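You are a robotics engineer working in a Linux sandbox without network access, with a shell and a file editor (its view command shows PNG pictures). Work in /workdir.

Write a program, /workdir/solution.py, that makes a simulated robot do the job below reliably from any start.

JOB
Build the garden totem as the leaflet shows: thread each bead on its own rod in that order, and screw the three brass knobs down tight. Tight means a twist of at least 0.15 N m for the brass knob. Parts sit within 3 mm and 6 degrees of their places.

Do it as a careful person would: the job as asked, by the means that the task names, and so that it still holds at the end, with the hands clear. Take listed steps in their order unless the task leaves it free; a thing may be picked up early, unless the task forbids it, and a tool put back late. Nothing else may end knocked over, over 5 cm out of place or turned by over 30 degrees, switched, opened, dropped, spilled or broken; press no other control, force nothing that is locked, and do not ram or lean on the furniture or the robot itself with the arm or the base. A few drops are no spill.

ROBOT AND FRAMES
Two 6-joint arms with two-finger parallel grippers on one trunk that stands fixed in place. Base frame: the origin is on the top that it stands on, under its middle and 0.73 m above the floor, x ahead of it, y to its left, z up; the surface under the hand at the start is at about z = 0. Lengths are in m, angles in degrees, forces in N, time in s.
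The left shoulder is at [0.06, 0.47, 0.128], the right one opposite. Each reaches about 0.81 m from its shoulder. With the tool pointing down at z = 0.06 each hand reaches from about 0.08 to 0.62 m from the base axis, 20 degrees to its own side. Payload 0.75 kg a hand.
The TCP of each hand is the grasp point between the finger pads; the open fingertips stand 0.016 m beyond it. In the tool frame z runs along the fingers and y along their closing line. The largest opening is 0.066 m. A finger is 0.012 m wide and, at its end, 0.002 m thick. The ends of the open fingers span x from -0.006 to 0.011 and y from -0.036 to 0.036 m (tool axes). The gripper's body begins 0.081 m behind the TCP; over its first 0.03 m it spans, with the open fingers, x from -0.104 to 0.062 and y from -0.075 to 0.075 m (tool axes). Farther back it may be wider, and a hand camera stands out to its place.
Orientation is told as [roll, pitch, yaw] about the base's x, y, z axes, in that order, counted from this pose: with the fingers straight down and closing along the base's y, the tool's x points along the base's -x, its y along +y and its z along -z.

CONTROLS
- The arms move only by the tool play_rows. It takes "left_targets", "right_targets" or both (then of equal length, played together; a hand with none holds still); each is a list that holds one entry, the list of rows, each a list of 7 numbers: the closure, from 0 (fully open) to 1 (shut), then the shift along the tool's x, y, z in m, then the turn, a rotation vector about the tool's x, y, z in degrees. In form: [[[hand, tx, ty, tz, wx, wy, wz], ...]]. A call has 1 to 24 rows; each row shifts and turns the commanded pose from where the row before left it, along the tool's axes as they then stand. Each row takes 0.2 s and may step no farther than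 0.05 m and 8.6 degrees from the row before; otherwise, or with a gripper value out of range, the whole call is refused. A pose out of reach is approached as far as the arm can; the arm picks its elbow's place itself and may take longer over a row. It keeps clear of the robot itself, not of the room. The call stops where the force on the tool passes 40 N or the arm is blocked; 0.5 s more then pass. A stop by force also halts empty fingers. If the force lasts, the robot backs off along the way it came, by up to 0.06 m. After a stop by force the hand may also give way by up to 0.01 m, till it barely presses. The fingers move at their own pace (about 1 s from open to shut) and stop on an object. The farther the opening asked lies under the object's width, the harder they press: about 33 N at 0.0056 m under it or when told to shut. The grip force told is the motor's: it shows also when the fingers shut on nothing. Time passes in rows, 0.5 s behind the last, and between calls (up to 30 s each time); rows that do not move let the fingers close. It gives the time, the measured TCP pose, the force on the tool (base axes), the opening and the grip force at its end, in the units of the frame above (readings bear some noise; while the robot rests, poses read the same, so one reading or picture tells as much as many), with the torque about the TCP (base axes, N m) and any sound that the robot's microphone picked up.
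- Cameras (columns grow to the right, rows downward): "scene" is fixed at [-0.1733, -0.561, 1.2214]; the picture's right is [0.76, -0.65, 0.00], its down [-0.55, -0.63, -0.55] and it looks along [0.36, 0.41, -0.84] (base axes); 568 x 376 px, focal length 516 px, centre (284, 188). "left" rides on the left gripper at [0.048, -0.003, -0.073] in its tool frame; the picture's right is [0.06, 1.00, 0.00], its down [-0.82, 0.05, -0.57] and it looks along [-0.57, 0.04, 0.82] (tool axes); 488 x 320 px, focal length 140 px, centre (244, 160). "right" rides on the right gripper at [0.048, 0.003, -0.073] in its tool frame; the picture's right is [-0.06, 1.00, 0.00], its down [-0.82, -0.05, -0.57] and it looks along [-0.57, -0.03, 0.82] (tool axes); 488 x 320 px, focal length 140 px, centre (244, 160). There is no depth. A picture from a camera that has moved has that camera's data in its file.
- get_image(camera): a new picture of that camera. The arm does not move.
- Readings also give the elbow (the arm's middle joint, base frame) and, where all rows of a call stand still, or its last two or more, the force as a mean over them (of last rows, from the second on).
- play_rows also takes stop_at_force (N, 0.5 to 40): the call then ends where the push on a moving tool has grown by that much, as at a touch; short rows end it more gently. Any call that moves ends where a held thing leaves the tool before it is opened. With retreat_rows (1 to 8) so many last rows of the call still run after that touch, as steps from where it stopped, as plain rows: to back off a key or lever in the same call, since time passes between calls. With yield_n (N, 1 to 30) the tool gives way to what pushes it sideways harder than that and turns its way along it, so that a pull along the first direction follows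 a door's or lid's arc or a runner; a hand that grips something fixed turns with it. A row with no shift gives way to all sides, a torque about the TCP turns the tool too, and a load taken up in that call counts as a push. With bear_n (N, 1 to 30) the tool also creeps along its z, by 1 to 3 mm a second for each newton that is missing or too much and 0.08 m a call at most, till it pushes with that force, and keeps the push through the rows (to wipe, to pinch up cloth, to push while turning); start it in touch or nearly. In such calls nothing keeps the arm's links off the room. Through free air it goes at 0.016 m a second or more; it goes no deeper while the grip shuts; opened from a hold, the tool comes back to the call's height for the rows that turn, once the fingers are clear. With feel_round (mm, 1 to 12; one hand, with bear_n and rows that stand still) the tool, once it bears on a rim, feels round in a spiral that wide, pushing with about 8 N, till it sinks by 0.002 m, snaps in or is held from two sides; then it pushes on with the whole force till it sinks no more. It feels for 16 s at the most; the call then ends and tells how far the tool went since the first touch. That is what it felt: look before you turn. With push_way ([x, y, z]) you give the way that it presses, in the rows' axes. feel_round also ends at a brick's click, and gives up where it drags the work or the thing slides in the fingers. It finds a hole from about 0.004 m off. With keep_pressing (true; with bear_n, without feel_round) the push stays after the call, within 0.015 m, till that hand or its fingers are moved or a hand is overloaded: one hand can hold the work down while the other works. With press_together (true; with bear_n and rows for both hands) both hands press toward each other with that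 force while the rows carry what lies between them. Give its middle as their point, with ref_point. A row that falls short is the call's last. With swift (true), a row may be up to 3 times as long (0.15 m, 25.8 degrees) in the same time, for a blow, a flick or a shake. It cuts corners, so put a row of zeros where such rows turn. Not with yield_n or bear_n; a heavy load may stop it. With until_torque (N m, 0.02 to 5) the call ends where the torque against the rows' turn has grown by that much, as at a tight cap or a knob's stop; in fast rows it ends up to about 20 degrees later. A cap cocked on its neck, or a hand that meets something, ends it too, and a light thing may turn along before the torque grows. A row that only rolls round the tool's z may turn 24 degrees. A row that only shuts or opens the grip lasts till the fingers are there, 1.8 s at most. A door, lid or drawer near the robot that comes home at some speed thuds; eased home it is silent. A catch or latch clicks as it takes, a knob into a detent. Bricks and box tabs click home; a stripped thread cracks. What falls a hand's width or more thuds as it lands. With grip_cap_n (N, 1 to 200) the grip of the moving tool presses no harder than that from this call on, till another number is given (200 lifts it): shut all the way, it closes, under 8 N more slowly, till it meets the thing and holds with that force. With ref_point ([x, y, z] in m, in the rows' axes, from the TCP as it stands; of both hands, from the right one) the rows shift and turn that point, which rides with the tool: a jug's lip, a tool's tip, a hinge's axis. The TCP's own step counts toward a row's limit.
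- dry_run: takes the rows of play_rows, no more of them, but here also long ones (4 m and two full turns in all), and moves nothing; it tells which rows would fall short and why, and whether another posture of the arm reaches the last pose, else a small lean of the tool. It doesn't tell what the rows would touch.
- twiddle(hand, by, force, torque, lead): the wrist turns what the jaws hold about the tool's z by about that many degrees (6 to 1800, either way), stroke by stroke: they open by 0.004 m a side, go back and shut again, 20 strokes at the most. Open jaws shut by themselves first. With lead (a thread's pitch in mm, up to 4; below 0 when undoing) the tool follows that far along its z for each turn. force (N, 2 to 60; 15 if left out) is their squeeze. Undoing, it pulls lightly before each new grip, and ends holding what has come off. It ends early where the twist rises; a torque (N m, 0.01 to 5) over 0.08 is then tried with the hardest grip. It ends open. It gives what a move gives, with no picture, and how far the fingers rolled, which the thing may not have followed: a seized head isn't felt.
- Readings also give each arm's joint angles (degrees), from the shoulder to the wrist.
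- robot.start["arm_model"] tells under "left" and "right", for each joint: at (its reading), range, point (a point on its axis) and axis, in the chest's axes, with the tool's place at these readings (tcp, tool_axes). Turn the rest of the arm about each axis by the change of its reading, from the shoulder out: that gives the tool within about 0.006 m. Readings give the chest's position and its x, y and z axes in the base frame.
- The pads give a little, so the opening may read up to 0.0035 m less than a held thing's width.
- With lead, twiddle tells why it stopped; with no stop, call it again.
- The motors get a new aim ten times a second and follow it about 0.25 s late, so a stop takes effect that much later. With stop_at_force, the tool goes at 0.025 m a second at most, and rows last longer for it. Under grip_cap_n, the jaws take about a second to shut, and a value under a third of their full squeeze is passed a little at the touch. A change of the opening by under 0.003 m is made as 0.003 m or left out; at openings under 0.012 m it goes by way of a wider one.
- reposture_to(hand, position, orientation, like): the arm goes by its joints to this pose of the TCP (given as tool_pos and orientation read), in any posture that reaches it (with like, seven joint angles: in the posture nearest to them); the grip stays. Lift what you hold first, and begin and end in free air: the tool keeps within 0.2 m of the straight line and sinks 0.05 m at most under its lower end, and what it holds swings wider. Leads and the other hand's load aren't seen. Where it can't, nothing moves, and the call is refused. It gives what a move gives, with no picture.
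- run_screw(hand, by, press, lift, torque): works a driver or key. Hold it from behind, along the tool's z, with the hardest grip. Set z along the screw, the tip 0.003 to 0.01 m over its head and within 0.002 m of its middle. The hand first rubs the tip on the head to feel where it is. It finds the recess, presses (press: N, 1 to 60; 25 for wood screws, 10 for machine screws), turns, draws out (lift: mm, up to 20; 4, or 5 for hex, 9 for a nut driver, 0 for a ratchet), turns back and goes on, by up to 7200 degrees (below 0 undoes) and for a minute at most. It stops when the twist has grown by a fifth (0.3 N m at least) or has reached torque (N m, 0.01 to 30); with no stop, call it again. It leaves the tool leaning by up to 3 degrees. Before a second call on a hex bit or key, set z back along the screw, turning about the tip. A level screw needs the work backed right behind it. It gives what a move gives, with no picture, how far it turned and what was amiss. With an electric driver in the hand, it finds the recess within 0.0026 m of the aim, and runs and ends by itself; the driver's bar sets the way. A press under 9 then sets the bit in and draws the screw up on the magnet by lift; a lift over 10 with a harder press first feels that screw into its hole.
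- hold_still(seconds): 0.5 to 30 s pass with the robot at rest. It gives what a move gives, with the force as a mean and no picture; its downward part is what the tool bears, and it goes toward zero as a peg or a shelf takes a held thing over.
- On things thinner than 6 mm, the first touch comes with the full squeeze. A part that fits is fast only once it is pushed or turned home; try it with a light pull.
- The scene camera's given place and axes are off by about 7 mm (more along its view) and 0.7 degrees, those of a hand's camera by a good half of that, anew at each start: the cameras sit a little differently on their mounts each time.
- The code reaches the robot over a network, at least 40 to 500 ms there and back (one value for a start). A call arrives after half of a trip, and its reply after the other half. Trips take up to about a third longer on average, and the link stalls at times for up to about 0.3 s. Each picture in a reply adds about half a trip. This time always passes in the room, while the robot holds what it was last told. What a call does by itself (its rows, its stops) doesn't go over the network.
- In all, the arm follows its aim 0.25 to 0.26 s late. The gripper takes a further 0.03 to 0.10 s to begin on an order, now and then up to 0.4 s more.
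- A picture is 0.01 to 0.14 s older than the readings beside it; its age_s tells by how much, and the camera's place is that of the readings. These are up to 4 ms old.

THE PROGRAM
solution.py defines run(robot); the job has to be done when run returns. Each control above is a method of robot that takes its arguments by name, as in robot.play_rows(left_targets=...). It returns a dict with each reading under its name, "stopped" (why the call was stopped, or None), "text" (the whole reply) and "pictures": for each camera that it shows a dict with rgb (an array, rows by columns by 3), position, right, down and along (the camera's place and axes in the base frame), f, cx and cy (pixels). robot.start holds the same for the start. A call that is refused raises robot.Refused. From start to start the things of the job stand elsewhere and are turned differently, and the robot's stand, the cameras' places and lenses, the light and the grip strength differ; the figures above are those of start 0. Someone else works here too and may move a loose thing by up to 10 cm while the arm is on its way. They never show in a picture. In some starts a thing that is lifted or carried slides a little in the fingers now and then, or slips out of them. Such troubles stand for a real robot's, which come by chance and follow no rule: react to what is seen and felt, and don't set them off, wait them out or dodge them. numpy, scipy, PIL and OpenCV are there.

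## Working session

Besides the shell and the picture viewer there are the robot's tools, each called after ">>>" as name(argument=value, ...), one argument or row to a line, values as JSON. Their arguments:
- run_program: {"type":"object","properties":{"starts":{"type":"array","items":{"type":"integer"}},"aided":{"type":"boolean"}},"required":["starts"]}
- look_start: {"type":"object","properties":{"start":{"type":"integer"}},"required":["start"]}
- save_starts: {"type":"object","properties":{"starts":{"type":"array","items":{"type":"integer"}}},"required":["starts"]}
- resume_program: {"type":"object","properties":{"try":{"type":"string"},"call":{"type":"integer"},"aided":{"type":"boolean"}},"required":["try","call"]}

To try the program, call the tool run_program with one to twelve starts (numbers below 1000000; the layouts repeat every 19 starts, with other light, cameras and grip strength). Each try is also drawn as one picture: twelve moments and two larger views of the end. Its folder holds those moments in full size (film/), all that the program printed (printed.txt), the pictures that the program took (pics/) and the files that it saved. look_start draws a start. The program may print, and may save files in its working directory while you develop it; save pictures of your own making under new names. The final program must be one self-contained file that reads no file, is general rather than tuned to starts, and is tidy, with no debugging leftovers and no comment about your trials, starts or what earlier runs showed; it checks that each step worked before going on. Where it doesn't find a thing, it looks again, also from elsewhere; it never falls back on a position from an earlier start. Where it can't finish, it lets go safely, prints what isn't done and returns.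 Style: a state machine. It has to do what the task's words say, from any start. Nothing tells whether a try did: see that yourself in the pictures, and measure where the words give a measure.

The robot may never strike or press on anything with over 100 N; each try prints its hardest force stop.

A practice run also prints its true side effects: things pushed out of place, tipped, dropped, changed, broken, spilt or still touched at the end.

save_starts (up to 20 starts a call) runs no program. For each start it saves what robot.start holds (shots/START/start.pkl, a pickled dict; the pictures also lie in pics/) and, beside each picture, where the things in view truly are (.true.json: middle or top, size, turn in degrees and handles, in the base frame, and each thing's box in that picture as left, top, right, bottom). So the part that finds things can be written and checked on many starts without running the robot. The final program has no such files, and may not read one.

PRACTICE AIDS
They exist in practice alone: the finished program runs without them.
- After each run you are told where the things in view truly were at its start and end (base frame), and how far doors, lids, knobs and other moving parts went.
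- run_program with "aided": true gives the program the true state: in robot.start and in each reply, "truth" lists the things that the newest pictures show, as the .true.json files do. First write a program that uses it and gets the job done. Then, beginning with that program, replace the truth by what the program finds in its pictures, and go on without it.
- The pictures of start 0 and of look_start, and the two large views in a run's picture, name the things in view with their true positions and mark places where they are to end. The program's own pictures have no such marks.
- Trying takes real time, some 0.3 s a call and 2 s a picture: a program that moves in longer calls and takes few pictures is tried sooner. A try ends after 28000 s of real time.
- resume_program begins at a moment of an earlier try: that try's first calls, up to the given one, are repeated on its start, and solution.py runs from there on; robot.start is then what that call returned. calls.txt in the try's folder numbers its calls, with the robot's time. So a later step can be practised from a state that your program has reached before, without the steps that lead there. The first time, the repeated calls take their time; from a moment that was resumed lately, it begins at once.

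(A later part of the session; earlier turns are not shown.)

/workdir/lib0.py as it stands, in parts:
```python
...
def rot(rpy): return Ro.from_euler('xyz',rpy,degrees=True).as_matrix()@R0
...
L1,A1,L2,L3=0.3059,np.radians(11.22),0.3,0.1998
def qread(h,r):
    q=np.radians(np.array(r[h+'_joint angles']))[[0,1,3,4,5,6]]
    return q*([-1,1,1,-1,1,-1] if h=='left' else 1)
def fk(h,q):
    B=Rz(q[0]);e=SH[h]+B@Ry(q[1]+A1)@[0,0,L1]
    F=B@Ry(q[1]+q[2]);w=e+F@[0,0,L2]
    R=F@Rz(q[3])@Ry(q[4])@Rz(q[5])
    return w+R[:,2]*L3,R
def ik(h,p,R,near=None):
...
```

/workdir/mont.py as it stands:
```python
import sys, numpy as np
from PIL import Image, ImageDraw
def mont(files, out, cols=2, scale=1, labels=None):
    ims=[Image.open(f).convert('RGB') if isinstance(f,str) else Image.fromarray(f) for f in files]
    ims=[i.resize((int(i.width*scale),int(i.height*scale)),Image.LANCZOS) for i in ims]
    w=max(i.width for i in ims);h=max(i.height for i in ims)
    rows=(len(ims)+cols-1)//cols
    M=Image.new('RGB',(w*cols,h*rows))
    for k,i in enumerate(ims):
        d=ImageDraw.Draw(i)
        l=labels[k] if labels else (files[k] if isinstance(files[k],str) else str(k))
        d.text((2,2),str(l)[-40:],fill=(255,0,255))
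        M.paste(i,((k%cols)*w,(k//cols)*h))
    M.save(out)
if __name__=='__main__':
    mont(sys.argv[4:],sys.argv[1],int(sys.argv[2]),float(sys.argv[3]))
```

```bash
cd /workdir; ls runs; cat runs/003*/printed.txt | cut -c1-170
```

```text
002_start3
003_start3
left cmd [0.25 0.42 0.26] err mm [ 3.8 -1.8 -1.6] deg [-0.1 -0.2  0.1] F [2.3, -0.9, 1.8] gap 0.0659 0.0 t 1.6 None []
right cmd [ 0.32 -0.25  0.25] err mm [ 1.7  2.3 -2.5] deg [-0.2  0.4 -0.2] F [4.0, 3.1, 3.6] gap 0.0659 0.0 t 3.4 None []
right cmd [ 0.2607 -0.1734  0.2251] err mm [ 0.7 -0.1 -0.7] deg [0.2 0.2 0.1] F [1.8, 4.0, 2.5] gap 0.0659 0.1 t 7.2 None []
right cmd [ 0.3753 -0.2716  0.2551] err mm [-3.8 -1.9  1.7] deg [ 0.8  0.1 -0.3] F [-2.6, -2.1, -0.8] gap 0.0659 0.1 t 11.1 None []
right cmd [ 0.3219 -0.243   0.2255] err mm [ 2.   0.9 -1.8] deg [0.1 0.7 0.1] F [3.2, 4.2, 1.7] gap 0.0659 0.0 t 13.3 None []
right cmd [ 0.3774 -0.1537  0.2344] err mm [-2.5 -2.7  2.9] deg [ 0.5 -0.3  0.7] F [-4.1, -4.3, -3.9] gap 0.0659 0.0 t 15.8 None []
right cmd [ 0.4143 -0.3169  0.2324] err mm [ 2.1 -0.9 -4.7] deg [ 0.1  0.9 -0.1] F [5.4, 1.2, 2.6] gap 0.0659 0.1 t 18.1 None []
right cmd [ 0.3894 -0.1348  0.222 ] err mm [-1.1 -2.9  3.9] deg [ 0.6 -0.  -0.4] F [-4.3, -4.3, -2.6] gap 0.0659 0.0 t 23.2 None []
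right cmd [ 0.3882 -0.2092  0.2654] err mm [ 2.   0.6 -6.2] deg [-0.1  1.   0.5] F [5.1, 3.4, 2.5] gap 0.0659 0.1 t 25.6 None []
right cmd [ 0.2818 -0.2108  0.2594] err mm [ 0.4  0.7 -2.1] deg [ 0.3 -0.   0.2] F [1.9, 3.5, 0.6] gap 0.0659 0.0 t 29.6 None []
right cmd [ 0.3341 -0.1444  0.2614] err mm [-2.4 -3.7  3.1] deg [ 0.8  0.1 -0.5] F [-2.9, -3.7, -3.1] gap 0.0659 0.0 t 35.2 None []
right cmd [ 0.3274 -0.2263  0.2623] err mm [ 2.5 -0.3 -3.5] deg [-0.   0.3  0.7] F [5.1, 1.3, 2.6] gap 0.0659 0.0 t 38.0 None []
right cmd [ 0.4133 -0.2283  0.2407] err mm [-2.3 -2.7  2.6] deg [ 1.1 -0.1  0.2] F [-4.1, -4.2, -3.2] gap 0.0659 0.0 t 41.6 None []
right cmd [ 0.2744 -0.2614  0.235 ] err mm [ 3.9 -1.2 -0.9] deg [-0.1  0.5  0.3] F [2.9, 2.9, 2.6] gap 0.0659 0.0 t 43.6 None []
right cmd [ 0.3692 -0.1355  0.2351] err mm [-0.7 -4.5  4. ] deg [ 0.4 -0.2 -0.3] F [-4.2, -4.5, -3.9] gap 0.0659 0.1 t 48.4 None []
right cmd [ 0.409  -0.3275  0.2663] err mm [ 1.2  1.8 -6.7] deg [0.6 1.3 0.6] F [3.9, 1.8, 2.1] gap 0.0659 0.0 t 50.7 None []
right cmd [ 0.3153 -0.2791  0.1591] err mm [2.3 1.1 6.6] deg [ 1.2 -1.1 -0.2] F [0.6, 1.1, 2.4] gap 0.0659 0.1 t 55.6 None []
right cmd [ 0.2773 -0.3652  0.2631] err mm [ 0.2 -0.2 -7.5] deg [0.4 1.2 0.7] F [0.9, 1.3, -3.0] gap 0.0659 0.1 t 61.3 None []
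right cmd [ 0.3002 -0.1983  0.2653] err mm [-2.1 -4.8  2.5] deg [ 0.5  0.2 -0.4] F [-1.3, -4.0, -2.6] gap 0.0659 0.1 t 66.5 None []
right cmd [ 0.3145 -0.324   0.2057] err mm [ 1.5 -0.1  0.7] deg [0.1 0.4 0.5] F [3.0, 1.2, 1.4] gap 0.0659 0.1 t 68.4 None []
right cmd [ 0.3312 -0.2606  0.1137] err mm [-3.4 -2.1  2.3] deg [0.2 0.1 0.5] F [-3.2, -2.5, -1.3] gap 0.0659 0.0 t 70.6 None []
right cmd [ 0.2776 -0.3696  0.1375] err mm [ 0.9  1.4 -0.4] deg [0.9 0.  0.4] F [3.9, 1.8, -0.8] gap 0.0659 0.1 t 74.8 None []
right cmd [ 0.3619 -0.3025  0.2349] err mm [-3.5 -3.1 -0.2] deg [ 1.  -0.   0.4] F [-2.9, -2.5, -3.3] gap 0.0659 0.0 t 77.6 None []
right cmd [ 0.3264 -0.2017  0.2489] err mm [-1.4 -2.5  1.3] deg [ 0.7 -0.1 -0.4] F [-2.9, -3.2, -3.0] gap 0.0659 0.1 t 79.2 None []
right cmd [ 0.32 -0.3   0.24] err mm [ 1.4  3.7 -0.5] deg [ 0.2  0.4 -0. ] F [2.8, 3.8, 2.4] gap 0.0659 0.0 t 80.9 None []
right cmd [ 0.32 -0.25  0.24] err mm [-2.4 -2.9  1.6] deg [ 1.1 -0.2 -0.3] F [-3.7, -3.4, -2.9] gap 0.0659 0.0 t 84.8 None []
right cmd [ 0.33 -0.1   0.23] err mm [ 0.8 -1.4  8.4] deg [ 0.8 -0.3  0. ] F [1.1, 0.4, 2.5] gap 0.0659 0.1 t 86.7 None []
steps
right cmd [ 0.33 -0.1   0.23] err mm [ 0.3 -0.7  7.8] deg [ 0.7 -0.5 -0. ] F [0.0, 0.0, 2.0] gap 0.0659 0.0 t 88.5 None []
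right cmd [ 0.33 -0.1   0.23] err mm [ 0.2 -0.7  7.1] deg [ 0.7 -0.5  0.1] F [0.7, 0.2, 0.5] gap 0.0659 0.1 t 90.2 None []
right cmd [ 0.331 -0.1    0.23 ] err mm [-0.9 -0.7  6.8] deg [ 0.7 -0.5  0.1] F [-0.8, -1.6, 0.7] gap 0.0659 0.0 t 91.2 None []
right cmd [ 0.332 -0.1    0.23 ] err mm [-1.8 -0.7  6.6] deg [ 0.7 -0.5  0.1] F [-0.2, -0.9, 0.5] gap 0.0659 0.1 t 92.1 None []
right cmd [ 0.333 -0.1    0.23 ] err mm [-2.6 -1.   5.8] deg [ 0.6 -0.4  0. ] F [-2.2, -1.8, -0.5] gap 0.0659 0.2 t 93.0 None []
right cmd [ 0.334 -0.1    0.23 ] err mm [-3.1 -1.2  5.7] deg [ 0.6 -0.4  0. ] F [-1.5, -1.8, 0.4] gap 0.0659 0.0 t 93.9 None []
right cmd [ 0.335 -0.1    0.23 ] err mm [-3.3 -1.2  5.5] deg [ 0.6 -0.4  0. ] F [-1.0, -1.9, 0.3] gap 0.0659 0.0 t 94.9 None []
right cmd [ 0.336 -0.1    0.23 ] err mm [-3.2 -2.1  4.8] deg [ 0.5 -0.3 -0. ] F [-3.0, -3.3, -0.7] gap 0.0659 0.1 t 95.8 None []
right cmd [ 0.335 -0.1    0.23 ] err mm [-2.1 -1.9  4.3] deg [ 0.4 -0.3 -0. ] F [-1.6, -2.7, -0.8] gap 0.0659 0.0 t 96.7 None []
right cmd [ 0.334 -0.1    0.23 ] err mm [-1.  -1.8  4.3] deg [ 0.4 -0.3 -0. ] F [0.2, 0.2, 1.6] gap 0.0659 0.0 t 97.7 None []
right cmd [ 0.333 -0.1    0.23 ] err mm [-0.2 -1.4  3.9] deg [ 0.4 -0.3 -0. ] F [0.8, -0.1, 0.9] gap 0.0659 0.0 t 98.6 None []
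right cmd [ 0.332 -0.1    0.23 ] err mm [ 0.4 -1.1  3.7] deg [ 0.4 -0.3 -0. ] F [0.0, 1.0, 0.9] gap 0.0659 0.1 t 99.5 None []
right cmd [ 0.331 -0.1    0.23 ] err mm [ 0.1 -0.4  3.6] deg [ 0.4 -0.2  0.1] F [0.7, 0.7, 2.4] gap 0.0659 0.0 t 100.4 None []
right cmd [ 0.33 -0.1   0.23] err mm [ 0.5 -0.4  2.5] deg [ 0.3 -0.1  0.1] F [2.0, 2.4, 2.0] gap 0.0659 0.1 t 101.4 None []
right cmd [ 0.329 -0.1    0.23 ] err mm [0.6 0.  1.7] deg [ 0.2 -0.   0.1] F [1.5, 1.9, 2.4] gap 0.0659 0.1 t 102.3 None []
right cmd [ 0.328 -0.1    0.23 ] err mm [ 0.9 -0.4  0.4] deg [0.1 0.  0.1] F [3.2, 3.1, 3.0] gap 0.0659 0.1 t 103.3 None []
right cmd [ 0.33 -0.1   0.23] err mm [-1.3 -0.4  0.2] deg [0.  0.1 0. ] F [0.5, 0.9, 1.2] gap 0.0659 0.1 t 104.2 None []
right cmd [ 0.33  -0.099  0.23 ] err mm [-1.2 -1.5  0.1] deg [-0.   0.  -0.1] F [-0.5, 0.0, 1.0] gap 0.0659 0.0 t 105.1 None []
right cmd [ 0.33  -0.098  0.23 ] err mm [-1.1 -2.4  0.2] deg [-0.   0.  -0.1] F [-1.3, -1.9, -0.3] gap 0.0659 0.2 t 106.0 None []
right cmd [ 0.33  -0.097  0.23 ] err mm [-1.1 -3.3  0.4] deg [ 0.1 -0.1 -0. ] F [-3.3, -3.9, -1.6] gap 0.0659 0.1 t 106.9 None []
right cmd [ 0.33  -0.096  0.23 ] err mm [-2.2 -3.1  0.6] deg [0.1 0.  0.1] F [-3.1, -3.7, -2.5] gap 0.0659 0.1 t 107.8 None []
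right cmd [ 0.33  -0.095  0.23 ] err mm [-2.8 -3.1  2.1] deg [ 0.3 -0.1  0.1] F [-2.5, -4.1, -2.8] gap 0.0659 0.1 t 108.7 None []
right cmd [ 0.33  -0.094  0.23 ] err mm [-2.3 -3.2  1.8] deg [ 0.2 -0.2 -0. ] F [-2.4, -3.8, -2.9] gap 0.0659 0.0 t 109.7 None []
right cmd [ 0.33  -0.095  0.23 ] err mm [-2.3 -1.8  1.9] deg [ 0.2 -0.2 -0. ] F [-2.1, -2.1, -1.1] gap 0.0659 0.2 t 110.6 None []
right cmd [ 0.33  -0.096  0.23 ] err mm [-2.2 -0.8  2. ] deg [ 0.2 -0.2 -0. ] F [-1.3, -1.5, 0.6] gap 0.0659 0.1 t 111.5 None []
right cmd [ 0.33  -0.097  0.23 ] err mm [-1.3 -0.2  1.8] deg [ 0.2 -0.2 -0. ] F [0.5, 2.1, -0.1] gap 0.0659 0.0 t 112.4 None []
right cmd [ 0.33  -0.098  0.23 ] err mm [-1.1  0.4  1.7] deg [ 0.2 -0.2 -0. ] F [0.6, 0.8, -0.5] gap 0.0659 0.1 t 113.4 None []
right cmd [ 0.33  -0.099  0.23 ] err mm [0.2 0.5 1.5] deg [ 0.2 -0.2 -0. ] F [1.2, 2.4, 2.9] gap 0.0659 0.0 t 114.3 None []
right cmd [ 0.33 -0.1   0.23] err mm [0.  1.  0.5] deg [ 0.2 -0.1  0. ] F [2.7, 2.9, 1.2] gap 0.0659 0.0 t 115.2 None []
right cmd [ 0.33  -0.101  0.23 ] err mm [-0.3  1.6 -0.2] deg [-0.  0. -0.] F [2.0, 3.5, 1.5] gap 0.0659 0.1 t 116.1 None []
right cmd [ 0.33  -0.102  0.23 ] err mm [ 0.5  1.2 -1.3] deg [-0.1  0.1  0. ] F [1.4, 3.9, 1.8] gap 0.0659 0.0 t 117.0 None []
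right cmd [ 0.33 -0.1   0.23] err mm [ 0.5 -0.9 -1.4] deg [-0.1  0.1  0. ] F [0.6, 1.2, 0.0] gap 0.0659 0.0 t 118.0 None []
right cmd [ 0.33  -0.1    0.231] err mm [ 0.4 -1.  -2.4] deg [-0.1  0.1  0. ] F [0.4, 1.0, -0.8] gap 0.0659 0.2 t 118.9 None []
right cmd [ 0.33  -0.1    0.232] err mm [ 0.1 -1.3 -3.5] deg [-0.2  0.2 -0. ] F [-0.7, -0.3, -1.6] gap 0.0659 0.2 t 119.8 None []
right cmd [ 0.33  -0.1    0.233] err mm [-0.3 -1.3 -4.4] deg [-0.3  0.2 -0. ] F [-0.6, -1.6, -2.3] gap 0.0659 0.1 t 120.7 None []
right cmd [ 0.33  -0.1    0.234] err mm [-0.7 -1.9 -5.3] deg [-0.5  0.3 -0. ] F [-0.5, -1.9, -2.4] gap 0.0659 0.0 t 121.6 None []
right cmd [ 0.33  -0.1    0.235] err mm [-0.9 -1.7 -5.6] deg [-0.5  0.3 -0. ] F [-1.3, -2.8, -2.7] gap 0.0659 0.1 t 122.5 None []
right cmd [ 0.33  -0.1    0.236] err mm [-1.  -1.9 -6.3] deg [-0.6  0.4 -0. ] F [-1.0, -2.5, -3.0] gap 0.0659 0.2 t 123.5 None []
right cmd [ 0.33  -0.1    0.235] err mm [-1.2 -1.6 -4.4] deg [-0.4  0.4  0. ] F [-1.2, -1.9, -2.2] gap 0.0659 0.0 t 124.4 None []
right cmd [ 0.33  -0.1    0.234] err mm [-1.1 -1.4 -3. ] deg [-0.4  0.4  0. ] F [0.5, 0.6, 0.0] gap 0.0659 0.2 t 125.3 None []
right cmd [ 0.33  -0.1    0.233] err mm [-0.6 -1.  -2. ] deg [-0.3  0.2 -0. ] F [1.1, 0.5, 0.7] gap 0.0659 0.1 t 126.2 None []
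right cmd [ 0.33  -0.1    0.232] err mm [-0.3 -0.2 -0.6] deg [-0.1  0.1  0. ] F [0.2, 2.2, 1.3] gap 0.0659 0.0 t 127.2 None []
right cmd [ 0.33  -0.1    0.231] err mm [-0.1  0.   0.4] deg [-0.  0. -0.] F [0.8, 1.6, 2.2] gap 0.0659 0.0 t 128.1 None []
right cmd [ 0.33 -0.1   0.23] err mm [0.1 0.3 1.4] deg [ 0.2 -0.1  0. ] F [2.4, 1.7, 1.9] gap 0.0659 0.0 t 129.0 None []
right cmd [ 0.33  -0.1    0.229] err mm [0.3 0.4 2.2] deg [ 0.2 -0.2 -0. ] F [2.1, 2.2, 1.8] gap 0.0659 0.0 t 129.9 None []
right cmd [ 0.33  -0.1    0.228] err mm [0.4 0.7 2.1] deg [ 0.2 -0.2 -0. ] F [2.6, 1.0, 2.2] gap 0.0659 0.2 t 130.8 None []
right cmd [ 0.33 -0.1   0.23] err mm [ 0.3  0.6 -0.1] deg [ 0.2 -0.2 -0. ] F [1.7, 2.5, 1.7] gap 0.0659 0.0 t 131.8 None []
right cmd [ 0.3  -0.42  0.25] err mm [ 2.3  2.  -3.3] deg [0.8 0.6 0.4] F [2.8, 1.3, 0.7] gap 0.0659 0.0 t 134.3 None []
left cmd [0.32 0.25 0.25] err mm [-1.5  6.2  1.8] deg [ 0.  -0.1  0. ] F [-1.9, 1.6, -1.3] gap 0.0659 0.1 t 136.0 None []
left cmd [0.4059 0.3446 0.1144] err mm [ 0.4 -3.   7.6] deg [-0.6 -0.4 -0. ] F [1.4, -1.1, 2.6] gap 0.0659 0.0 t 138.5 None []
left cmd [0.284  0.2942 0.1869] err mm [ 1.1  1.9 -3.5] deg [0.5 0.1 0.2] F [2.2, -1.3, 0.0] gap 0.0659 0.0 t 140.3 None []
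left cmd [0.3072 0.2674 0.1798] err mm [-3.1  2.8  1. ] deg [ 0.1 -0.5  0. ] F [-3.1, 1.7, -1.4] gap 0.0659 0.0 t 142.5 None []
left cmd [0.3551 0.3015 0.1935] err mm [-2.9  0.4  1.8] deg [-0.3 -0.4 -0.5] F [-3.3, 2.6, -2.3] gap 0.0659 0.2 t 146.0 None []
left cmd [0.2389 0.3543 0.2259] err mm [ 1.4 -0.  -0.9] deg [-0.  -0.1  0.2] F [2.8, -1.2, 1.0] gap 0.0659 0.0 t 149.8 None []
left cmd [0.2338 0.1252 0.2401] err mm [-1.9  3.8  0.1] deg [-0.  -0.5  0.5] F [-1.4, 3.9, -2.1] gap 0.0659 0.1 t 152.4 None []
left cmd [0.3651 0.2355 0.2317] err mm [ 1.4 -1.9 -6.5] deg [ 0.9  0.6 -0.4] F [3.6, -2.0, 1.7] gap 0.0659 0.1 t 155.1 None []
left cmd [0.3989 0.1761 0.2676] err mm [-2.3  3.9  1.8] deg [-0.  -0.4  0. ] F [-3.1, 3.0, -3.6] gap 0.0659 0.0 t 157.8 None []
left cmd [0.2771 0.2706 0.2406] err mm [ 2.6 -1.9 -2. ] deg [ 0.2 -0.   0.3] F [3.2, -2.6, 1.5] gap 0.0659 0.0 t 162.3 None []
left cmd [0.309  0.2625 0.2365] err mm [-3.   1.7  0.6] deg [-0.2 -0.6 -0.4] F [-1.8, 0.4, -1.6] gap 0.0659 0.1 t 166.8 None []
left cmd [0.3226 0.3215 0.2697] err mm [-0.6 -1.1 -8.1] deg [0.4 1.  0.3] F [0.5, -0.8, -2.9] gap 0.0659 0.0 t 170.4 None []
left cmd [0.3798 0.3495 0.2661] err mm [-3.5  1.  -0.1] deg [-0.2 -0.3 -0.5] F [-4.1, 0.6, -1.5] gap 0.0659 0.1 t 174.8 None []
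left cmd [0.3072 0.326  0.1322] err mm [ 2.3 -0.4 -1. ] deg [-0.1  0.2  0.3] F [2.2, -1.6, 0.2] gap 0.0659 0.0 t 176.9 None []
left cmd [0.2837 0.3068 0.1565] err mm [-1.3  0.6  1.1] deg [-0.1 -0.8  0.3] F [-3.6, 2.0, -2.3] gap 0.0659 0.0 t 179.9 None []
left cmd [0.235  0.3439 0.2463] err mm [-1.2 -0.1 -5.8] deg [0.1 0.3 0.2] F [0.0, -0.7, -2.4] gap 0.0659 0.1 t 185.8 None []
left cmd [0.2981 0.2993 0.2259] err mm [-4.2  1.8  0.5] deg [-0.8 -0.7  0.6] F [-2.6, 2.5, -2.4] gap 0.0659 0.1 t 187.6 None []
```

```bash
cd /workdir; cat > cal1.py <<'E'
from lib0 import *
import json,cv2
from mont import mont
L=pickle.load(open('runs/003_start3/log.pkl','rb'))
T=json.load(open('shots/3/pics/000_scene.true.json'))['things']
pts=np.array([[*t['centre'][:2],t['foot_top_z'][1]] for t in T[1:] if t['tilt']==0])
def proj(c,X):
    d=X-c['position'];z=d@c['along']
    return np.stack([c['cx']+c['f']*(d@c['right'])/z,c['cy']+c['f']*(d@c['down'])/z],-1),z
if __name__=='__main__':
    ims=[]
    for r in L:
        if r.get('pictures'):
            c=list(r['pictures'].values())[0];im=c['rgb'].copy()
            uv,z=proj(c,pts)
            for (u,v),zz in zip(uv,z):
                if zz>0.03 and abs(u)<2000 and abs(v)<2000: cv2.drawMarker(im,(int(u),int(v)),(255,0,255),cv2.MARKER_CROSS,7)
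            ims.append(im)
    mont(ims[0:23:3]+ims[23::5],'v/a.png',4,1)
E
python3 cal1.py
```

```text
(no output)
```

View /workdir/v/a.png

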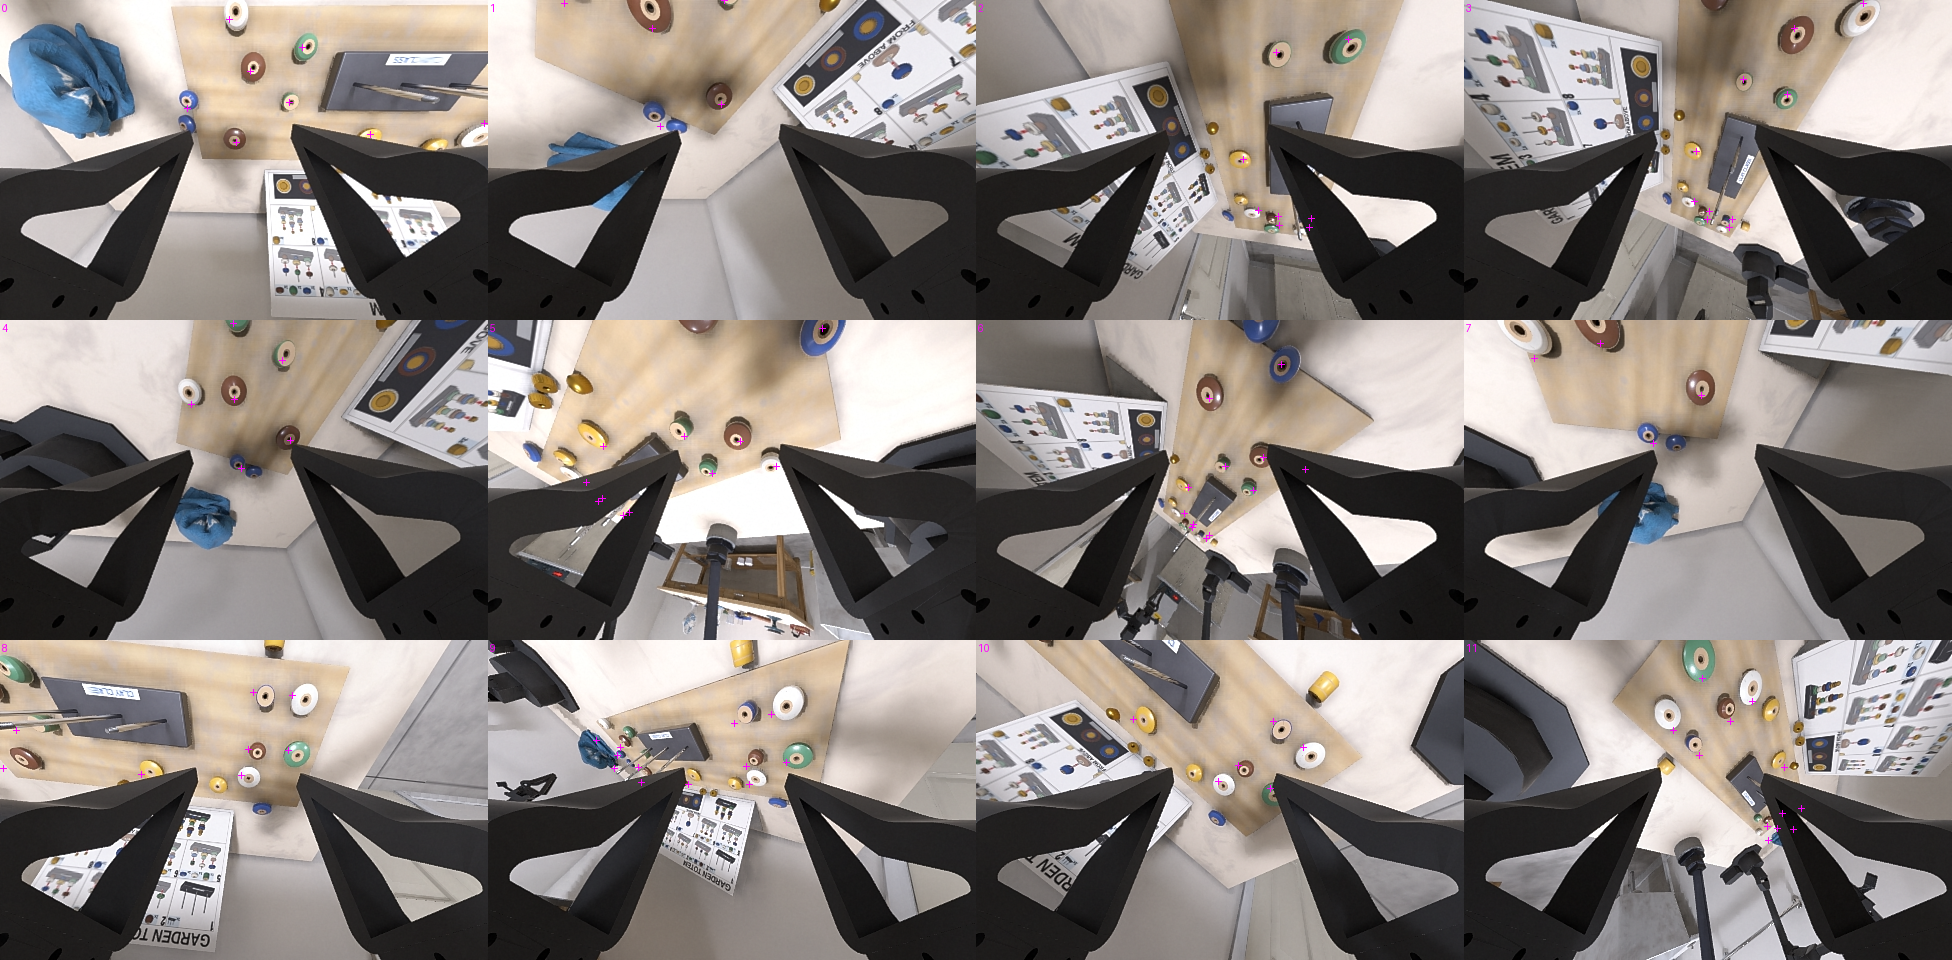

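```bash
cd /workdir; cat > cal2.py <<'E'
from lib0 import *
import json,cv2,sys
from scipy.optimize import least_squares
from mont import mont
L=pickle.load(open('runs/003_start3/log.pkl','rb'))
T=json.load(open('shots/3/pics/000_scene.true.json'))['things']
pts=np.array([[*t['centre'][:2],t['foot_top_z'][1]] for t in T[1:] if t['tilt']==0])
def views(h):
    V=[]
    for r in L:
        if r.get('pictures') and h in r['pictures']:
            c=r['pictures'][h];st=r['state']
            C=np.stack([c['right'],c['down'],c['along']],1)
            R=rot(st[h+'_orientation']);p=np.array(st[h+'_tool_pos'])
            V.append(dict(c=c,C=C,pos=c['position'],q=qread(h,st),R=R,p=p,cmd=st['cmd']))
    M=Ro.from_matrix([v['R'].T@v['C'] for v in V]).mean().as_matrix()
    t=np.mean([v['R'].T@(v['pos']-v['p']) for v in V],0)
    for v in V:
        R=v['C']@M.T;p=v['pos']-R@t
        q=ik(h,p,R);v['q']=q;v['qc']=ik(h,*v['cmd'][1:])
    return V,M,t
def holes(rgb):
    g=np.log(rgb.astype(np.float32)[...,0]+20)
    out=[]
    S=[1.0,1.4,2,2.8,4]
    D=np.array([cv2.GaussianBlur(g,(0,0),s*1.8)-cv2.GaussianBlur(g,(0,0),s*0.8) for s in S])
    return D,S
def model(h,x,v,M,t):
    q=v['q']
    # gravity lever arms
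    u=np.sin(q[1]+A1);f=np.sin(q[1]+q[2]);p,R=fk(h,q);w=np.hypot(*R[:2,2])*np.sign(R[:2,2]@[np.cos(q[0]),np.sin(q[0])])
    dq=x[:6].copy()
    if len(x)>12:
        dq[1]+=x[12]*u+x[13]*f;dq[2]+=x[14]*f;dq[4]+=x[15]*w
    if len(x)>16:
        dq+=x[16:22]*np.tanh((v['qc']-q)/0.003)
    p,R=fk(h,q+dq)
    return p+R@(t+x[6:9]),R@M@Ro.from_rotvec(x[9:12]).as_matrix()
def proj(pos,C,X):
    d=(X-pos)@C
    return np.stack([244+140*d[...,0]/d[...,2],160+140*d[...,1]/d[...,2]],-1),d[...,2]
res={}
for h in ['right','left']:
    V,M,t=views(h)
    for v in V: v['D'],S=holes(v['c']['rgb'])
    x=np.zeros(12)
    for rad,n in [(16,12),(8,12),(5,12),(3,12),(3,16),(3,22)]:
        x=np.r_[x,np.zeros(n-len(x))]
        obs=[]
        for i,v in enumerate(V):
            pos,C=model(h,x,v,M,t);uv,z=proj(pos,C,pts)
            v['obs']=[]
            for k in range(len(pts)):
                u,w=uv[k];dist=np.linalg.norm(pts[k]-pos)
                if z[k]<0.05 or dist>0.45 or (pos[2]-pts[k,2])/dist<0.55 or not(20<u<468 and 18<w<150) : continue
                j=np.argmin(abs(np.log(np.array(S)/(0.0045*140/z[k]*0.7))))
                D=v['D'][j];u0,w0=int(round(u)),int(round(w))
                P=D[w0-rad:w0+rad+1,u0-rad:u0+rad+1]
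                a,b=np.unravel_index(P.argmax(),P.shape)
                if min(a,b)==0 or max(a,b)==2*rad or P.max()<0.12: continue
                du=0.5*(P[a,b-1]-P[a,b+1])/(P[a,b-1]-2*P[a,b]+P[a,b+1]);dv=0.5*(P[a-1,b]-P[a+1,b])/(P[a-1,b]-2*P[a,b]+P[a+1,b])
                v['obs'].append((k,u0-rad+b+du+0.5,w0-rad+a+dv+0.5))
            v['obs']=np.array(v['obs']).reshape(-1,3)
        def f(x):
            r=[]
            for v in V:
                o=v['obs'];pos,C=model(h,x,v,M,t)
                r.append((proj(pos,C,pts[o[:,0].astype(int)])[0]-o[:,1:]).ravel())
            return np.r_[np.concatenate(r),x/np.r_[[0.05]*6,[0.01]*3,[0.02]*3,[0.05]*10][:len(x)]*0.5]
        s=least_squares(f,x,loss='soft_l1',f_scale=0.7);x=s.x
        r=s.fun[:-len(x)]
        print(h,rad,n,len(r)//2,'med',np.median(abs(r)).round(2),'rms',r.std().round(2),'dq',np.degrees(x[:6]).round(2),'cam',(x[6:9]*1000).round(1),np.degrees(x[9:]).round(2))
    for v in V:
        pos,C=model(h,x,v,M,t)
        R=C@Ro.from_rotvec(x[9:12]).as_matrix().T@M.T;p=pos-R@(t+x[6:9]);p0,Rr=fk(h,v['q'])
        print('  ',np.degrees(v['q']).round(0),((p-p0)*1000).round(1),Ro.from_matrix(R@Rr.T).as_rotvec(degrees=True).round(1))
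    res[h]=(x,V,M,t)
pickle.dump(res,open('cal3.pkl','wb'))
E
python3 cal2.py
```

```text
right 16 12 76 med 0.27 rms 4.8 dq [-0.01 -0.07 -0.02 -0.54  0.39 -3.14] cam [-5.3  1.8  3.9] [-0.05  0.08 -0.47]
right 8 12 74 med 0.22 rms 1.4 dq [-0.04 -0.42  0.2  -0.54  0.31 -3.17] cam [-6.2  1.9  5.1] [ 0.13  0.1  -0.46]
right 5 12 73 med 0.19 rms 0.6 dq [-0.   -0.46  0.25 -0.58  0.26 -3.18] cam [-6.2  1.4  5.1] [ 0.12  0.19 -0.39]
right 3 12 76 med 0.2 rms 0.38 dq [-0.   -0.27  0.12 -0.59  0.33 -3.19] cam [-6.2  1.2  4.8] [ 0.12  0.22 -0.36]
right 3 16 76 med 0.17 rms 0.35 dq [-0.04 -1.95  1.82 -0.56  0.42 -3.22] cam [-6.5  0.7  4.9] [ 0.21  0.27 -0.32 -0.03  1.82 -1.88  0.17]
right 3 22 76 med 0.16 rms 0.32 dq [-0.5  -1.29  1.47 -0.45  0.46 -3.32] cam [-6.2  1.   4.4] [ 0.15  0.24 -0.36 -0.05  1.24 -1.58  0.03  0.46 -0.04 -0.    0.1  -0.02  0.15]
   [40. -3. 90.  0. 93. 40.] [ 0.7 -2.8  0.6] [-0.6 -0.   3.2]
   [ 60. -10. 103.  -9.  72. 157.] [ 1.2 -2.1  0.7] [-1.3 -0.8  3. ]
   [ 41.  -5.  92. -16.  84.  54.] [ 0.3 -2.7  1.5] [-1.5  0.2  3. ]
   [ 53. -14. 110. -24.  68. 109.] [ 1.  -2.2  1. ] [-2.1 -0.2  2.6]
   [ 45.  16.  68.  -1.  94. 129.] [ 0.6 -2.8  1.3] [-0.7 -0.3  3. ]
   [16. -5. 98. 14. 71. 68.] [-0.7 -2.1 -0.1] [-1.2 -0.7  3.1]
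   [ 49.  14.  73.  -9.  82. -28.] [ 0.8 -2.7  1.4] [-1.3 -0.4  3. ]
   [ 34.  -3.  90.   9.  70. -15.] [ 0.1 -2.3 -0.1] [-1.4 -1.   2.9]
   [ 64. -19. 111. -28.  67. 124.] [ 1.9 -2.7  1.1] [-2.3 -0.7  2.4]
   [ 56.   3.  81. -13.  83. -45.] [ 1.  -2.7  1.4] [-1.5 -0.5  3. ]
   [ 28.  -7.  97.  27.  81. -27.] [-0.3 -2.2 -0.4] [-0.4 -1.4  3. ]
   [ 39.   7.  79. -11.  86.  74.] [ 0.2 -2.6  1.5] [-1.3  0.   2.9]
   [ 47. -17. 107.  -5.  81. 115.] [ 0.6 -2.3  0.5] [-1.1 -0.3  3.1]
   [45. 15. 68.  4. 92. -8.] [ 0.4 -2.6  1.1] [-0.6 -0.5  3.1]
   [ 27.  -4.  90. -10.  82.  12.] [-0.2 -2.5  0.7] [-1.4  0.3  2.9]
   [  28.  -11.  115.   15.   69. -124.] [-0.5 -2.3  0.4] [-0.5 -0.8  3.3]
   [ 22. -27. 111.   5.  88.  33.] [-0.4 -2.4  0.2] [-1.  -0.3  3.1]
   [ 57. -10.  97. -16.  79. -71.] [ 0.9 -2.5  1.2] [-1.7 -0.5  2.8]
   [ 25. -31. 128.   9.  53. -95.] [-0.4 -1.9 -0.4] [-1.9 -0.9  2.8]
   [ 31.  -9. 125.  14.  49. -61.] [-1.  -2.2  0.2] [-1.  -0.9  3.3]
   [  5. -37. 147.  33.  50.   6.] [-1.7 -0.9 -0.9] [-1.5 -1.1  3. ]
   [ 35. -16. 108. -12.  69. 115.] [ 0.1 -2.4  1. ] [-1.8 -0.2  2.8]
   [ 52.  -7.  96. -13.  76. 116.] [ 0.9 -2.6  1.2] [-1.6 -0.5  2.9]
left 16 12 67 med 0.27 rms 3.49 dq [ 0.62 -0.85  0.73 -2.84 -1.21 -1.03] cam [-4.6 -2.2  4. ] [-0.07  0.03 -0.15]
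left 8 12 71 med 0.26 rms 0.56 dq [ 0.63 -0.72  0.69 -2.86 -1.21 -1.02] cam [-4.1 -1.9  4. ] [-0.2  -0.02 -0.18]
left 5 12 71 med 0.26 rms 0.56 dq [ 0.63 -0.72  0.69 -2.86 -1.21 -1.02] cam [-4.1 -1.9  4. ] [-0.2  -0.02 -0.18]
left 3 12 69 med 0.24 rms 0.45 dq [ 0.65 -0.93  0.82 -2.87 -1.26 -1.02] cam [-4.4 -2.3  4.6] [-0.14  0.05 -0.12]
left 3 16 69 med 0.18 rms 0.43 dq [ 0.67 -1.21 -0.02 -2.9  -1.43 -1.01] cam [-4.8 -2.5  4.3] [-0.07  0.07 -0.11  0.04  0.07  1.14 -0.29]
left 3 22 68 med 0.19 rms 0.29 dq [ 0.69 -1.16  0.36 -2.88 -1.31 -1.02] cam [-4.5 -2.5  4.2] [-0.17  0.09 -0.1  -0.05  0.12  0.65 -0.43  0.03 -0.04  0.    0.09  0.   -0.  ]
   [-40.  -4.  90.   0.  94. -40.] [-4.7 -4.3  1.3] [-3.1  0.8  1.5]
   [-29.  -5. 120.  21.  49. -76.] [-3.3 -2.2  0.5] [-3.5 -0.1  2.4]
   [-54. -22. 125.  25.  67. -93.] [-6.2 -2.4 -3.9] [-3.3  1.5  1.6]
   [-36. -22. 125.  -7.  54. -28.] [-2.3 -3.2  2.6] [-3.5  0.7  2.5]
   [ -37.  -13.  112.   12.   67. -116.] [-4.1 -3.5 -0.3] [-3.5  0.5  1.9]
   [ -9. -40. 129. -26.  78.  13.] [ 0.5 -6.   2.9] [-3.2 -0.4  2.2]
   [-64.   1.  86.   1.  88.   4.] [-5.3 -1.8  2.2] [-2.6  2.1  1.6]
   [-34.  -6.  99.  -7.  70. -13.] [-2.7 -3.7  3.3] [-3.4  0.8  2. ]
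   [-39.   6.  77.  -4.  80. -68.] [-3.4 -3.4  4.7] [-3.4  0.9  1.4]
   [-33. -22. 113. -14.  74.  53.] [-2.8 -4.9  2.9] [-3.3  0.8  2.1]
   [-33. -16. 108. -12.  75. -62.] [-2.9 -4.5  3.2] [-3.3  0.6  2. ]
   [-29. -17. 102.  -1.  86.  24.] [-3.6 -5.4  0.6] [-3.3  0.3  1.5]
   [-19.  -9.  94.  -3.  87. -83.] [-2.6 -5.3  2.1] [-3.3 -0.3  1.5]
   [ -44.  -19.  133.   25.   55. -146.] [-5.4 -2.5 -2.7] [-3.5  0.9  2.2]
   [-32. -22. 127.  -7.  63. -55.] [-2.6 -4.7  1.7] [-3.3  0.4  2.6]
   [-33. -43. 126.  -3.  73. 102.] [-3.4 -5.9  0. ] [-3.5  0.5  1.4]
   [-33. -16. 107.  -4.  85. 118.] [-3.9 -5.   1.2] [-3.1  0.4  1.9]
```

```bash
cd /workdir; python3 - <<'E'
from lib0 import *
L=pickle.load(open('runs/003_start3/log.pkl','rb'))
prev={}
for r in L:
    if 'cmd' in r:
        h,p,R=r['cmd'];qc=ik(h,p,R);q=ik(h,np.array(r[h+'_tool_pos']),rot(r[h+'_orientation']))
        if h in prev and (r['time']<60 or 86<r['time']<104 or r['time']>160): print(h[0],'%5.1f'%r['time'],np.degrees(qc-prev[h]).round(1),np.degrees(qc-q).round(2))
        prev[h]=qc
E
```

```text
r   7.2 [ 20.5  -6.3  13.3  -9.1 -21.4 117.6] [ 0.31 -0.03 -0.08 -0.39  0.21  0.4 ]
r  11.1 [ -19.8    6.3  -12.2   -7.5   12.3 -104. ] [ 0.17  0.99 -0.71 -0.66  0.12 -0.21]
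r  13.3 [ 13.1 -10.5  19.3  -8.5 -16.   55.3] [ 0.6  -0.55  0.38 -0.81  0.17  0.85]
r  15.8 [ -8.4  30.6 -43.6  23.4  26.   20.8] [ 0.1   1.23 -1.26 -0.18  0.63  0.75]
r  18.1 [-28.8 -22.6  31.9  15.  -23.4 -61.5] [ 0.45 -0.88  0.17 -0.47 -0.24  0.29]
r  23.2 [ 32.4  20.7 -25.8 -22.4  11.1 -96.5] [ 0.28  0.85 -0.51 -0.36  0.08 -0.12]
r  25.6 [-14.4 -18.2  17.5  17.1 -12.   13.8] [ 0.45 -0.9   0.02 -0.82 -0.13  0.99]
r  29.6 [ 29.5 -15.6  20.1 -36.4  -2.4 138.2] [ 0.15  0.05 -0.46 -0.1   0.77  0.  ]
r  35.2 [  -8.4   23.7  -30.6   15.2   15.7 -168.8] [ 0.22  1.14 -0.86 -0.44  0.24 -0.36]
r  38.0 [-27.6 -12.6  17.2  39.3  -2.5  19.3] [ 0.39 -0.74  0.12 -0.29 -0.18  1.1 ]
r  41.6 [ 11.3  16.4 -19.  -37.6   5.5 100. ] [ 0.5   1.23 -1.11 -0.89  0.76  0.5 ]
r  43.6 [  7.9 -25.4  29.1   6.3  -5.1  41.8] [ 1.   -0.58  0.4  -0.45 -0.11  1.29]
r  48.4 [  -2.2   33.2  -39.9    9.3   10.5 -124.4] [ 0.42  1.1  -0.88 -0.18  0.24  0.08]
r  50.7 [-17.4 -21.2  22.8 -15.3  -9.4  21. ] [ 0.53 -0.77 -0.17 -1.32  0.26  1.  ]
r  55.6 [   0.6   -4.9   25.5   25.2  -13.3 -135.8] [ 0.37  0.8   0.28 -0.63  0.36  0.4 ]
r  86.7 [ 13.3   3.5   2.9   0.9 -36.4   3. ] [ 0.33  0.67  0.54 -0.4  -0.42  0.41]
r  88.5 [0. 0. 0. 0. 0. 0.] [ 0.12  0.67  0.39 -0.09 -0.16  0.14]
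r  90.2 [0. 0. 0. 0. 0. 0.] [ 0.13  0.62  0.36 -0.16 -0.18  0.28]
r  91.2 [-0.1  0.1 -0.1  0.1  0.  -0.2] [-0.01  0.73  0.16 -0.08 -0.09  0.11]
r  92.1 [-0.1  0.1 -0.1  0.1  0.  -0.2] [-0.13  0.83 -0.   -0.01 -0.03 -0.03]
r  93.0 [-0.1  0.1 -0.1  0.1  0.  -0.2] [-0.23  0.9  -0.21  0.12  0.01 -0.27]
r  93.9 [-0.1  0.1 -0.1  0.1  0.  -0.2] [-0.27  0.99 -0.33  0.14  0.04 -0.33]
r  94.9 [-0.1  0.1 -0.1  0.1  0.  -0.2] [-0.3   1.01 -0.39  0.16  0.09 -0.35]
r  95.8 [-0.1  0.1 -0.1  0.1  0.  -0.2] [-0.19  1.07 -0.57  0.09  0.1  -0.23]
r  96.7 [ 0.1 -0.1  0.1 -0.1 -0.   0.2] [-0.08  0.86 -0.37  0.03  0.02 -0.09]
r  97.7 [ 0.1 -0.1  0.1 -0.1 -0.   0.2] [ 0.05  0.72 -0.2  -0.05 -0.01  0.07]
r  98.6 [ 0.1 -0.1  0.1 -0.1 -0.   0.2] [ 0.12  0.56 -0.09 -0.09  0.03  0.14]
r  99.5 [ 0.1 -0.1  0.1 -0.1 -0.   0.2] [ 0.16  0.45  0.01 -0.12  0.04  0.2 ]
r 100.4 [ 0.1 -0.1  0.1 -0.1 -0.   0.2] [ 0.11  0.32  0.18 -0.2  -0.1   0.2 ]
r 101.4 [ 0.1 -0.1  0.1 -0.1 -0.   0.2] [ 0.16  0.2   0.14 -0.23 -0.04  0.27]
r 102.3 [ 0.1 -0.1  0.1 -0.1 -0.   0.2] [ 0.14  0.07  0.18 -0.21 -0.05  0.23]
r 103.3 [ 0.1 -0.1  0.1 -0.1 -0.   0.2] [ 0.21  0.02  0.02 -0.25  0.05  0.33]
l 162.3 [  5.9 -29.3  36.9 -10.2  -5.9 121. ] [ 0.24 -0.62  0.16 -0.28  0.5   0.48]
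l 166.8 [   0.1    7.2   -6.2    3.1    1.  -115.2] [ 0.07  1.   -0.89 -0.03  0.47 -0.4 ]
l 170.4 [ 3.8 -1.7 -6.  11.  10.3 86.1] [ 0.18 -0.53 -0.96  0.09  0.43  0.48]
l 174.8 [  10.     8.7   -7.9   -2.     1.2 -107.8] [-0.03  0.91 -0.99  0.12  0.41 -0.58]
l 176.9 [-25.2 -11.2  39.9  27.8 -32.1 -62.4] [-0.44 -0.56  0.32  0.25  0.24 -0.13]
l 179.9 [ 12.9  -1.7  -6.2 -32.5   7.9  91.5] [ 0.33  0.85 -0.55 -0.43  0.52  0.69]
l 185.8 [ -1.5 -21.8  -1.3   4.1  10.9 156.7] [ 0.33  0.11 -1.08 -0.13  0.64  0.52]
l 187.6 [ -0.1  28.9 -19.3  -0.7  11.4  16.5] [-0.    1.54 -1.38  0.24  0.88  0.49]
```

```bash
cd /workdir; cat > cal3.py <<'E'
from lib0 import *
import cv2
from mont import mont
res=pickle.load(open('cal3.pkl','rb'))
def model(h,x,v,M,t):
    q=v['q']
    u=np.sin(q[1]+A1);f=np.sin(q[1]+q[2]);p,R=fk(h,q);w=np.hypot(*R[:2,2])*np.sign(R[:2,2]@[np.cos(q[0]),np.sin(q[0])])
    dq=x[:6].copy()
    dq[1]+=x[12]*u+x[13]*f;dq[2]+=x[14]*f;dq[4]+=x[15]*w
    dq+=x[16:22]*np.tanh((v['qc']-q)/0.003)
    p,R=fk(h,q+dq)
    return p+R@(t+x[6:9]),R@M@Ro.from_rotvec(x[9:12]).as_matrix()
def proj(pos,C,X):
    d=(X-pos)@C
    return np.stack([244+140*d[...,0]/d[...,2],160+140*d[...,1]/d[...,2]],-1),d[...,2]
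def ortho(rgb,pos,C,o,ex,ey,w,h,res):
    U,W=np.meshgrid((np.arange(w)+0.5-w/2)*res,(np.arange(h)+0.5-h/2)*res)
    X=np.array(o)+U[...,None]*ex+W[...,None]*ey
    uv,z=proj(pos,C,X);uv[z<0.01]=-10
    return cv2.remap(rgb,(uv[...,0]-0.5).astype(np.float32),(uv[...,1]-0.5).astype(np.float32),cv2.INTER_CUBIC)
if __name__=='__main__':
    ims=[];lab=[]
    for h in res:
        x,V,M,t=res[h]
        for i,v in enumerate(V):
            pos,C=model(h,x,v,M,t)
            uv,z=proj(pos,C,np.array([0.31,0.015,0.19]))
            if abs(pos[0]-0.31)>0.05 and 0<uv[0]<488 and 0<uv[1]<170 and z>0:
                im=ortho(v['c']['rgb'],pos,C,[0.31,0.015,0.1],np.array([0,-1,0]),np.array([0,0,-1]),600,480,0.0005)
                for zz in [0.012,0.04,0.191]: cv2.line(im,(0,int(240-(zz-0.1)*2000)),(600,int(240-(zz-0.1)*2000)),(255,0,255))
                for yy in [-0.075,0,0.075]: cv2.line(im,(int(300+yy*2000),0),(int(300+yy*2000),50),(255,0,255))
                ims.append(im);lab.append(f'{h}{i} {pos.round(2)}')
    print(lab)
    mont(ims[:6],'v/a.png',3,1,lab)
E
python3 cal3.py
```

```text
['left3 [0.24 0.29 0.23]', 'left5 [0.19 0.39 0.28]']
```

View /workdir/v/a.png

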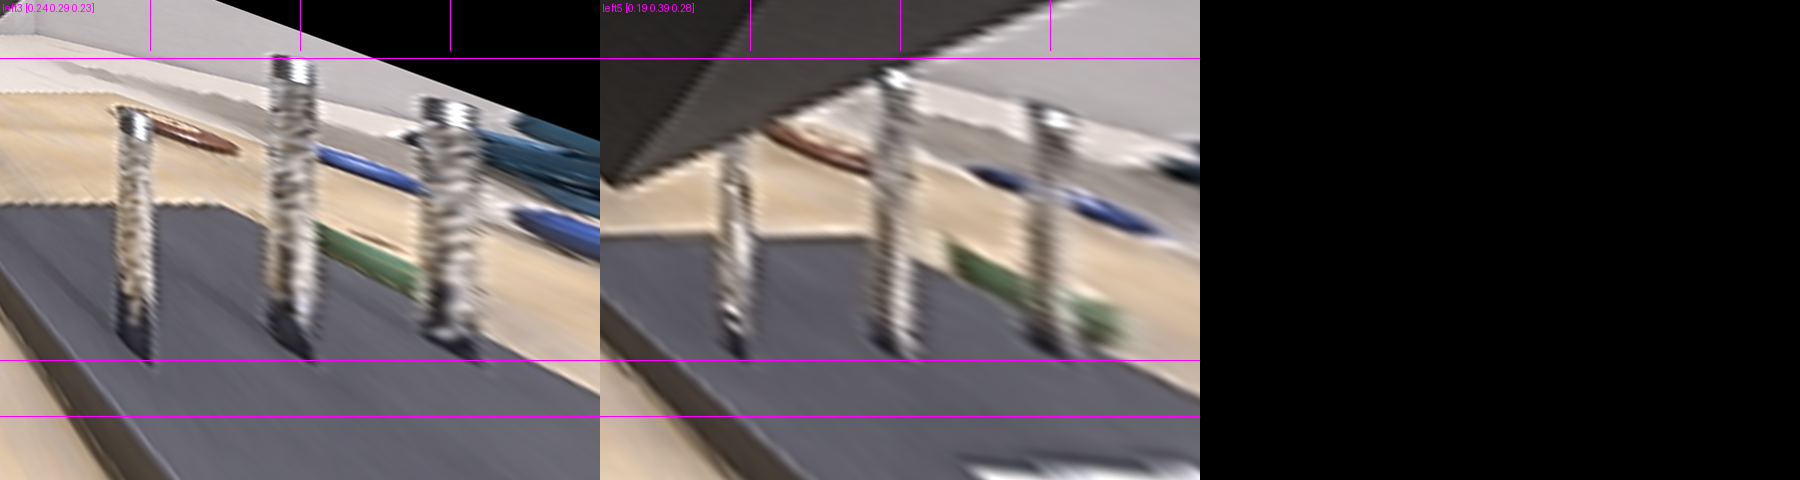

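```bash
cd /workdir; python3 - <<'E'
from cal3 import *
ims=[];lab=[]
for h,i in [('right',4),('right',6),('right',9),('right',13),('left',6),('left',7)]:
    x,V,M,t=res[h];v=V[i]
    pos,C=model(h,x,v,M,t)
    zz=0.04 if len(ims) in (1,4) else 0.012
    im=ortho(v['c']['rgb'],pos,C,[0.4,0.02,zz],np.array([0,-1,0]),np.array([-1,0,0]),600,600,0.0005)
    for k in range(0,600,100):
        cv2.line(im,(k,0),(k,600),(255,0,255));cv2.line(im,(0,k),(600,k),(255,0,255))
        cv2.putText(im,'%.2f'%(0.17-k/2000),(k+2,590),0,0.4,(255,0,255));cv2.putText(im,'%.2f'%(0.55-k/2000),(2,k+22),0,0.4,(255,0,255))
    ims.append(im);lab.append(f'{h}{i} {pos.round(2)} z{zz}')
mont(ims,'v/a.png',3,1,lab)
E
```

```text
(no output)
```

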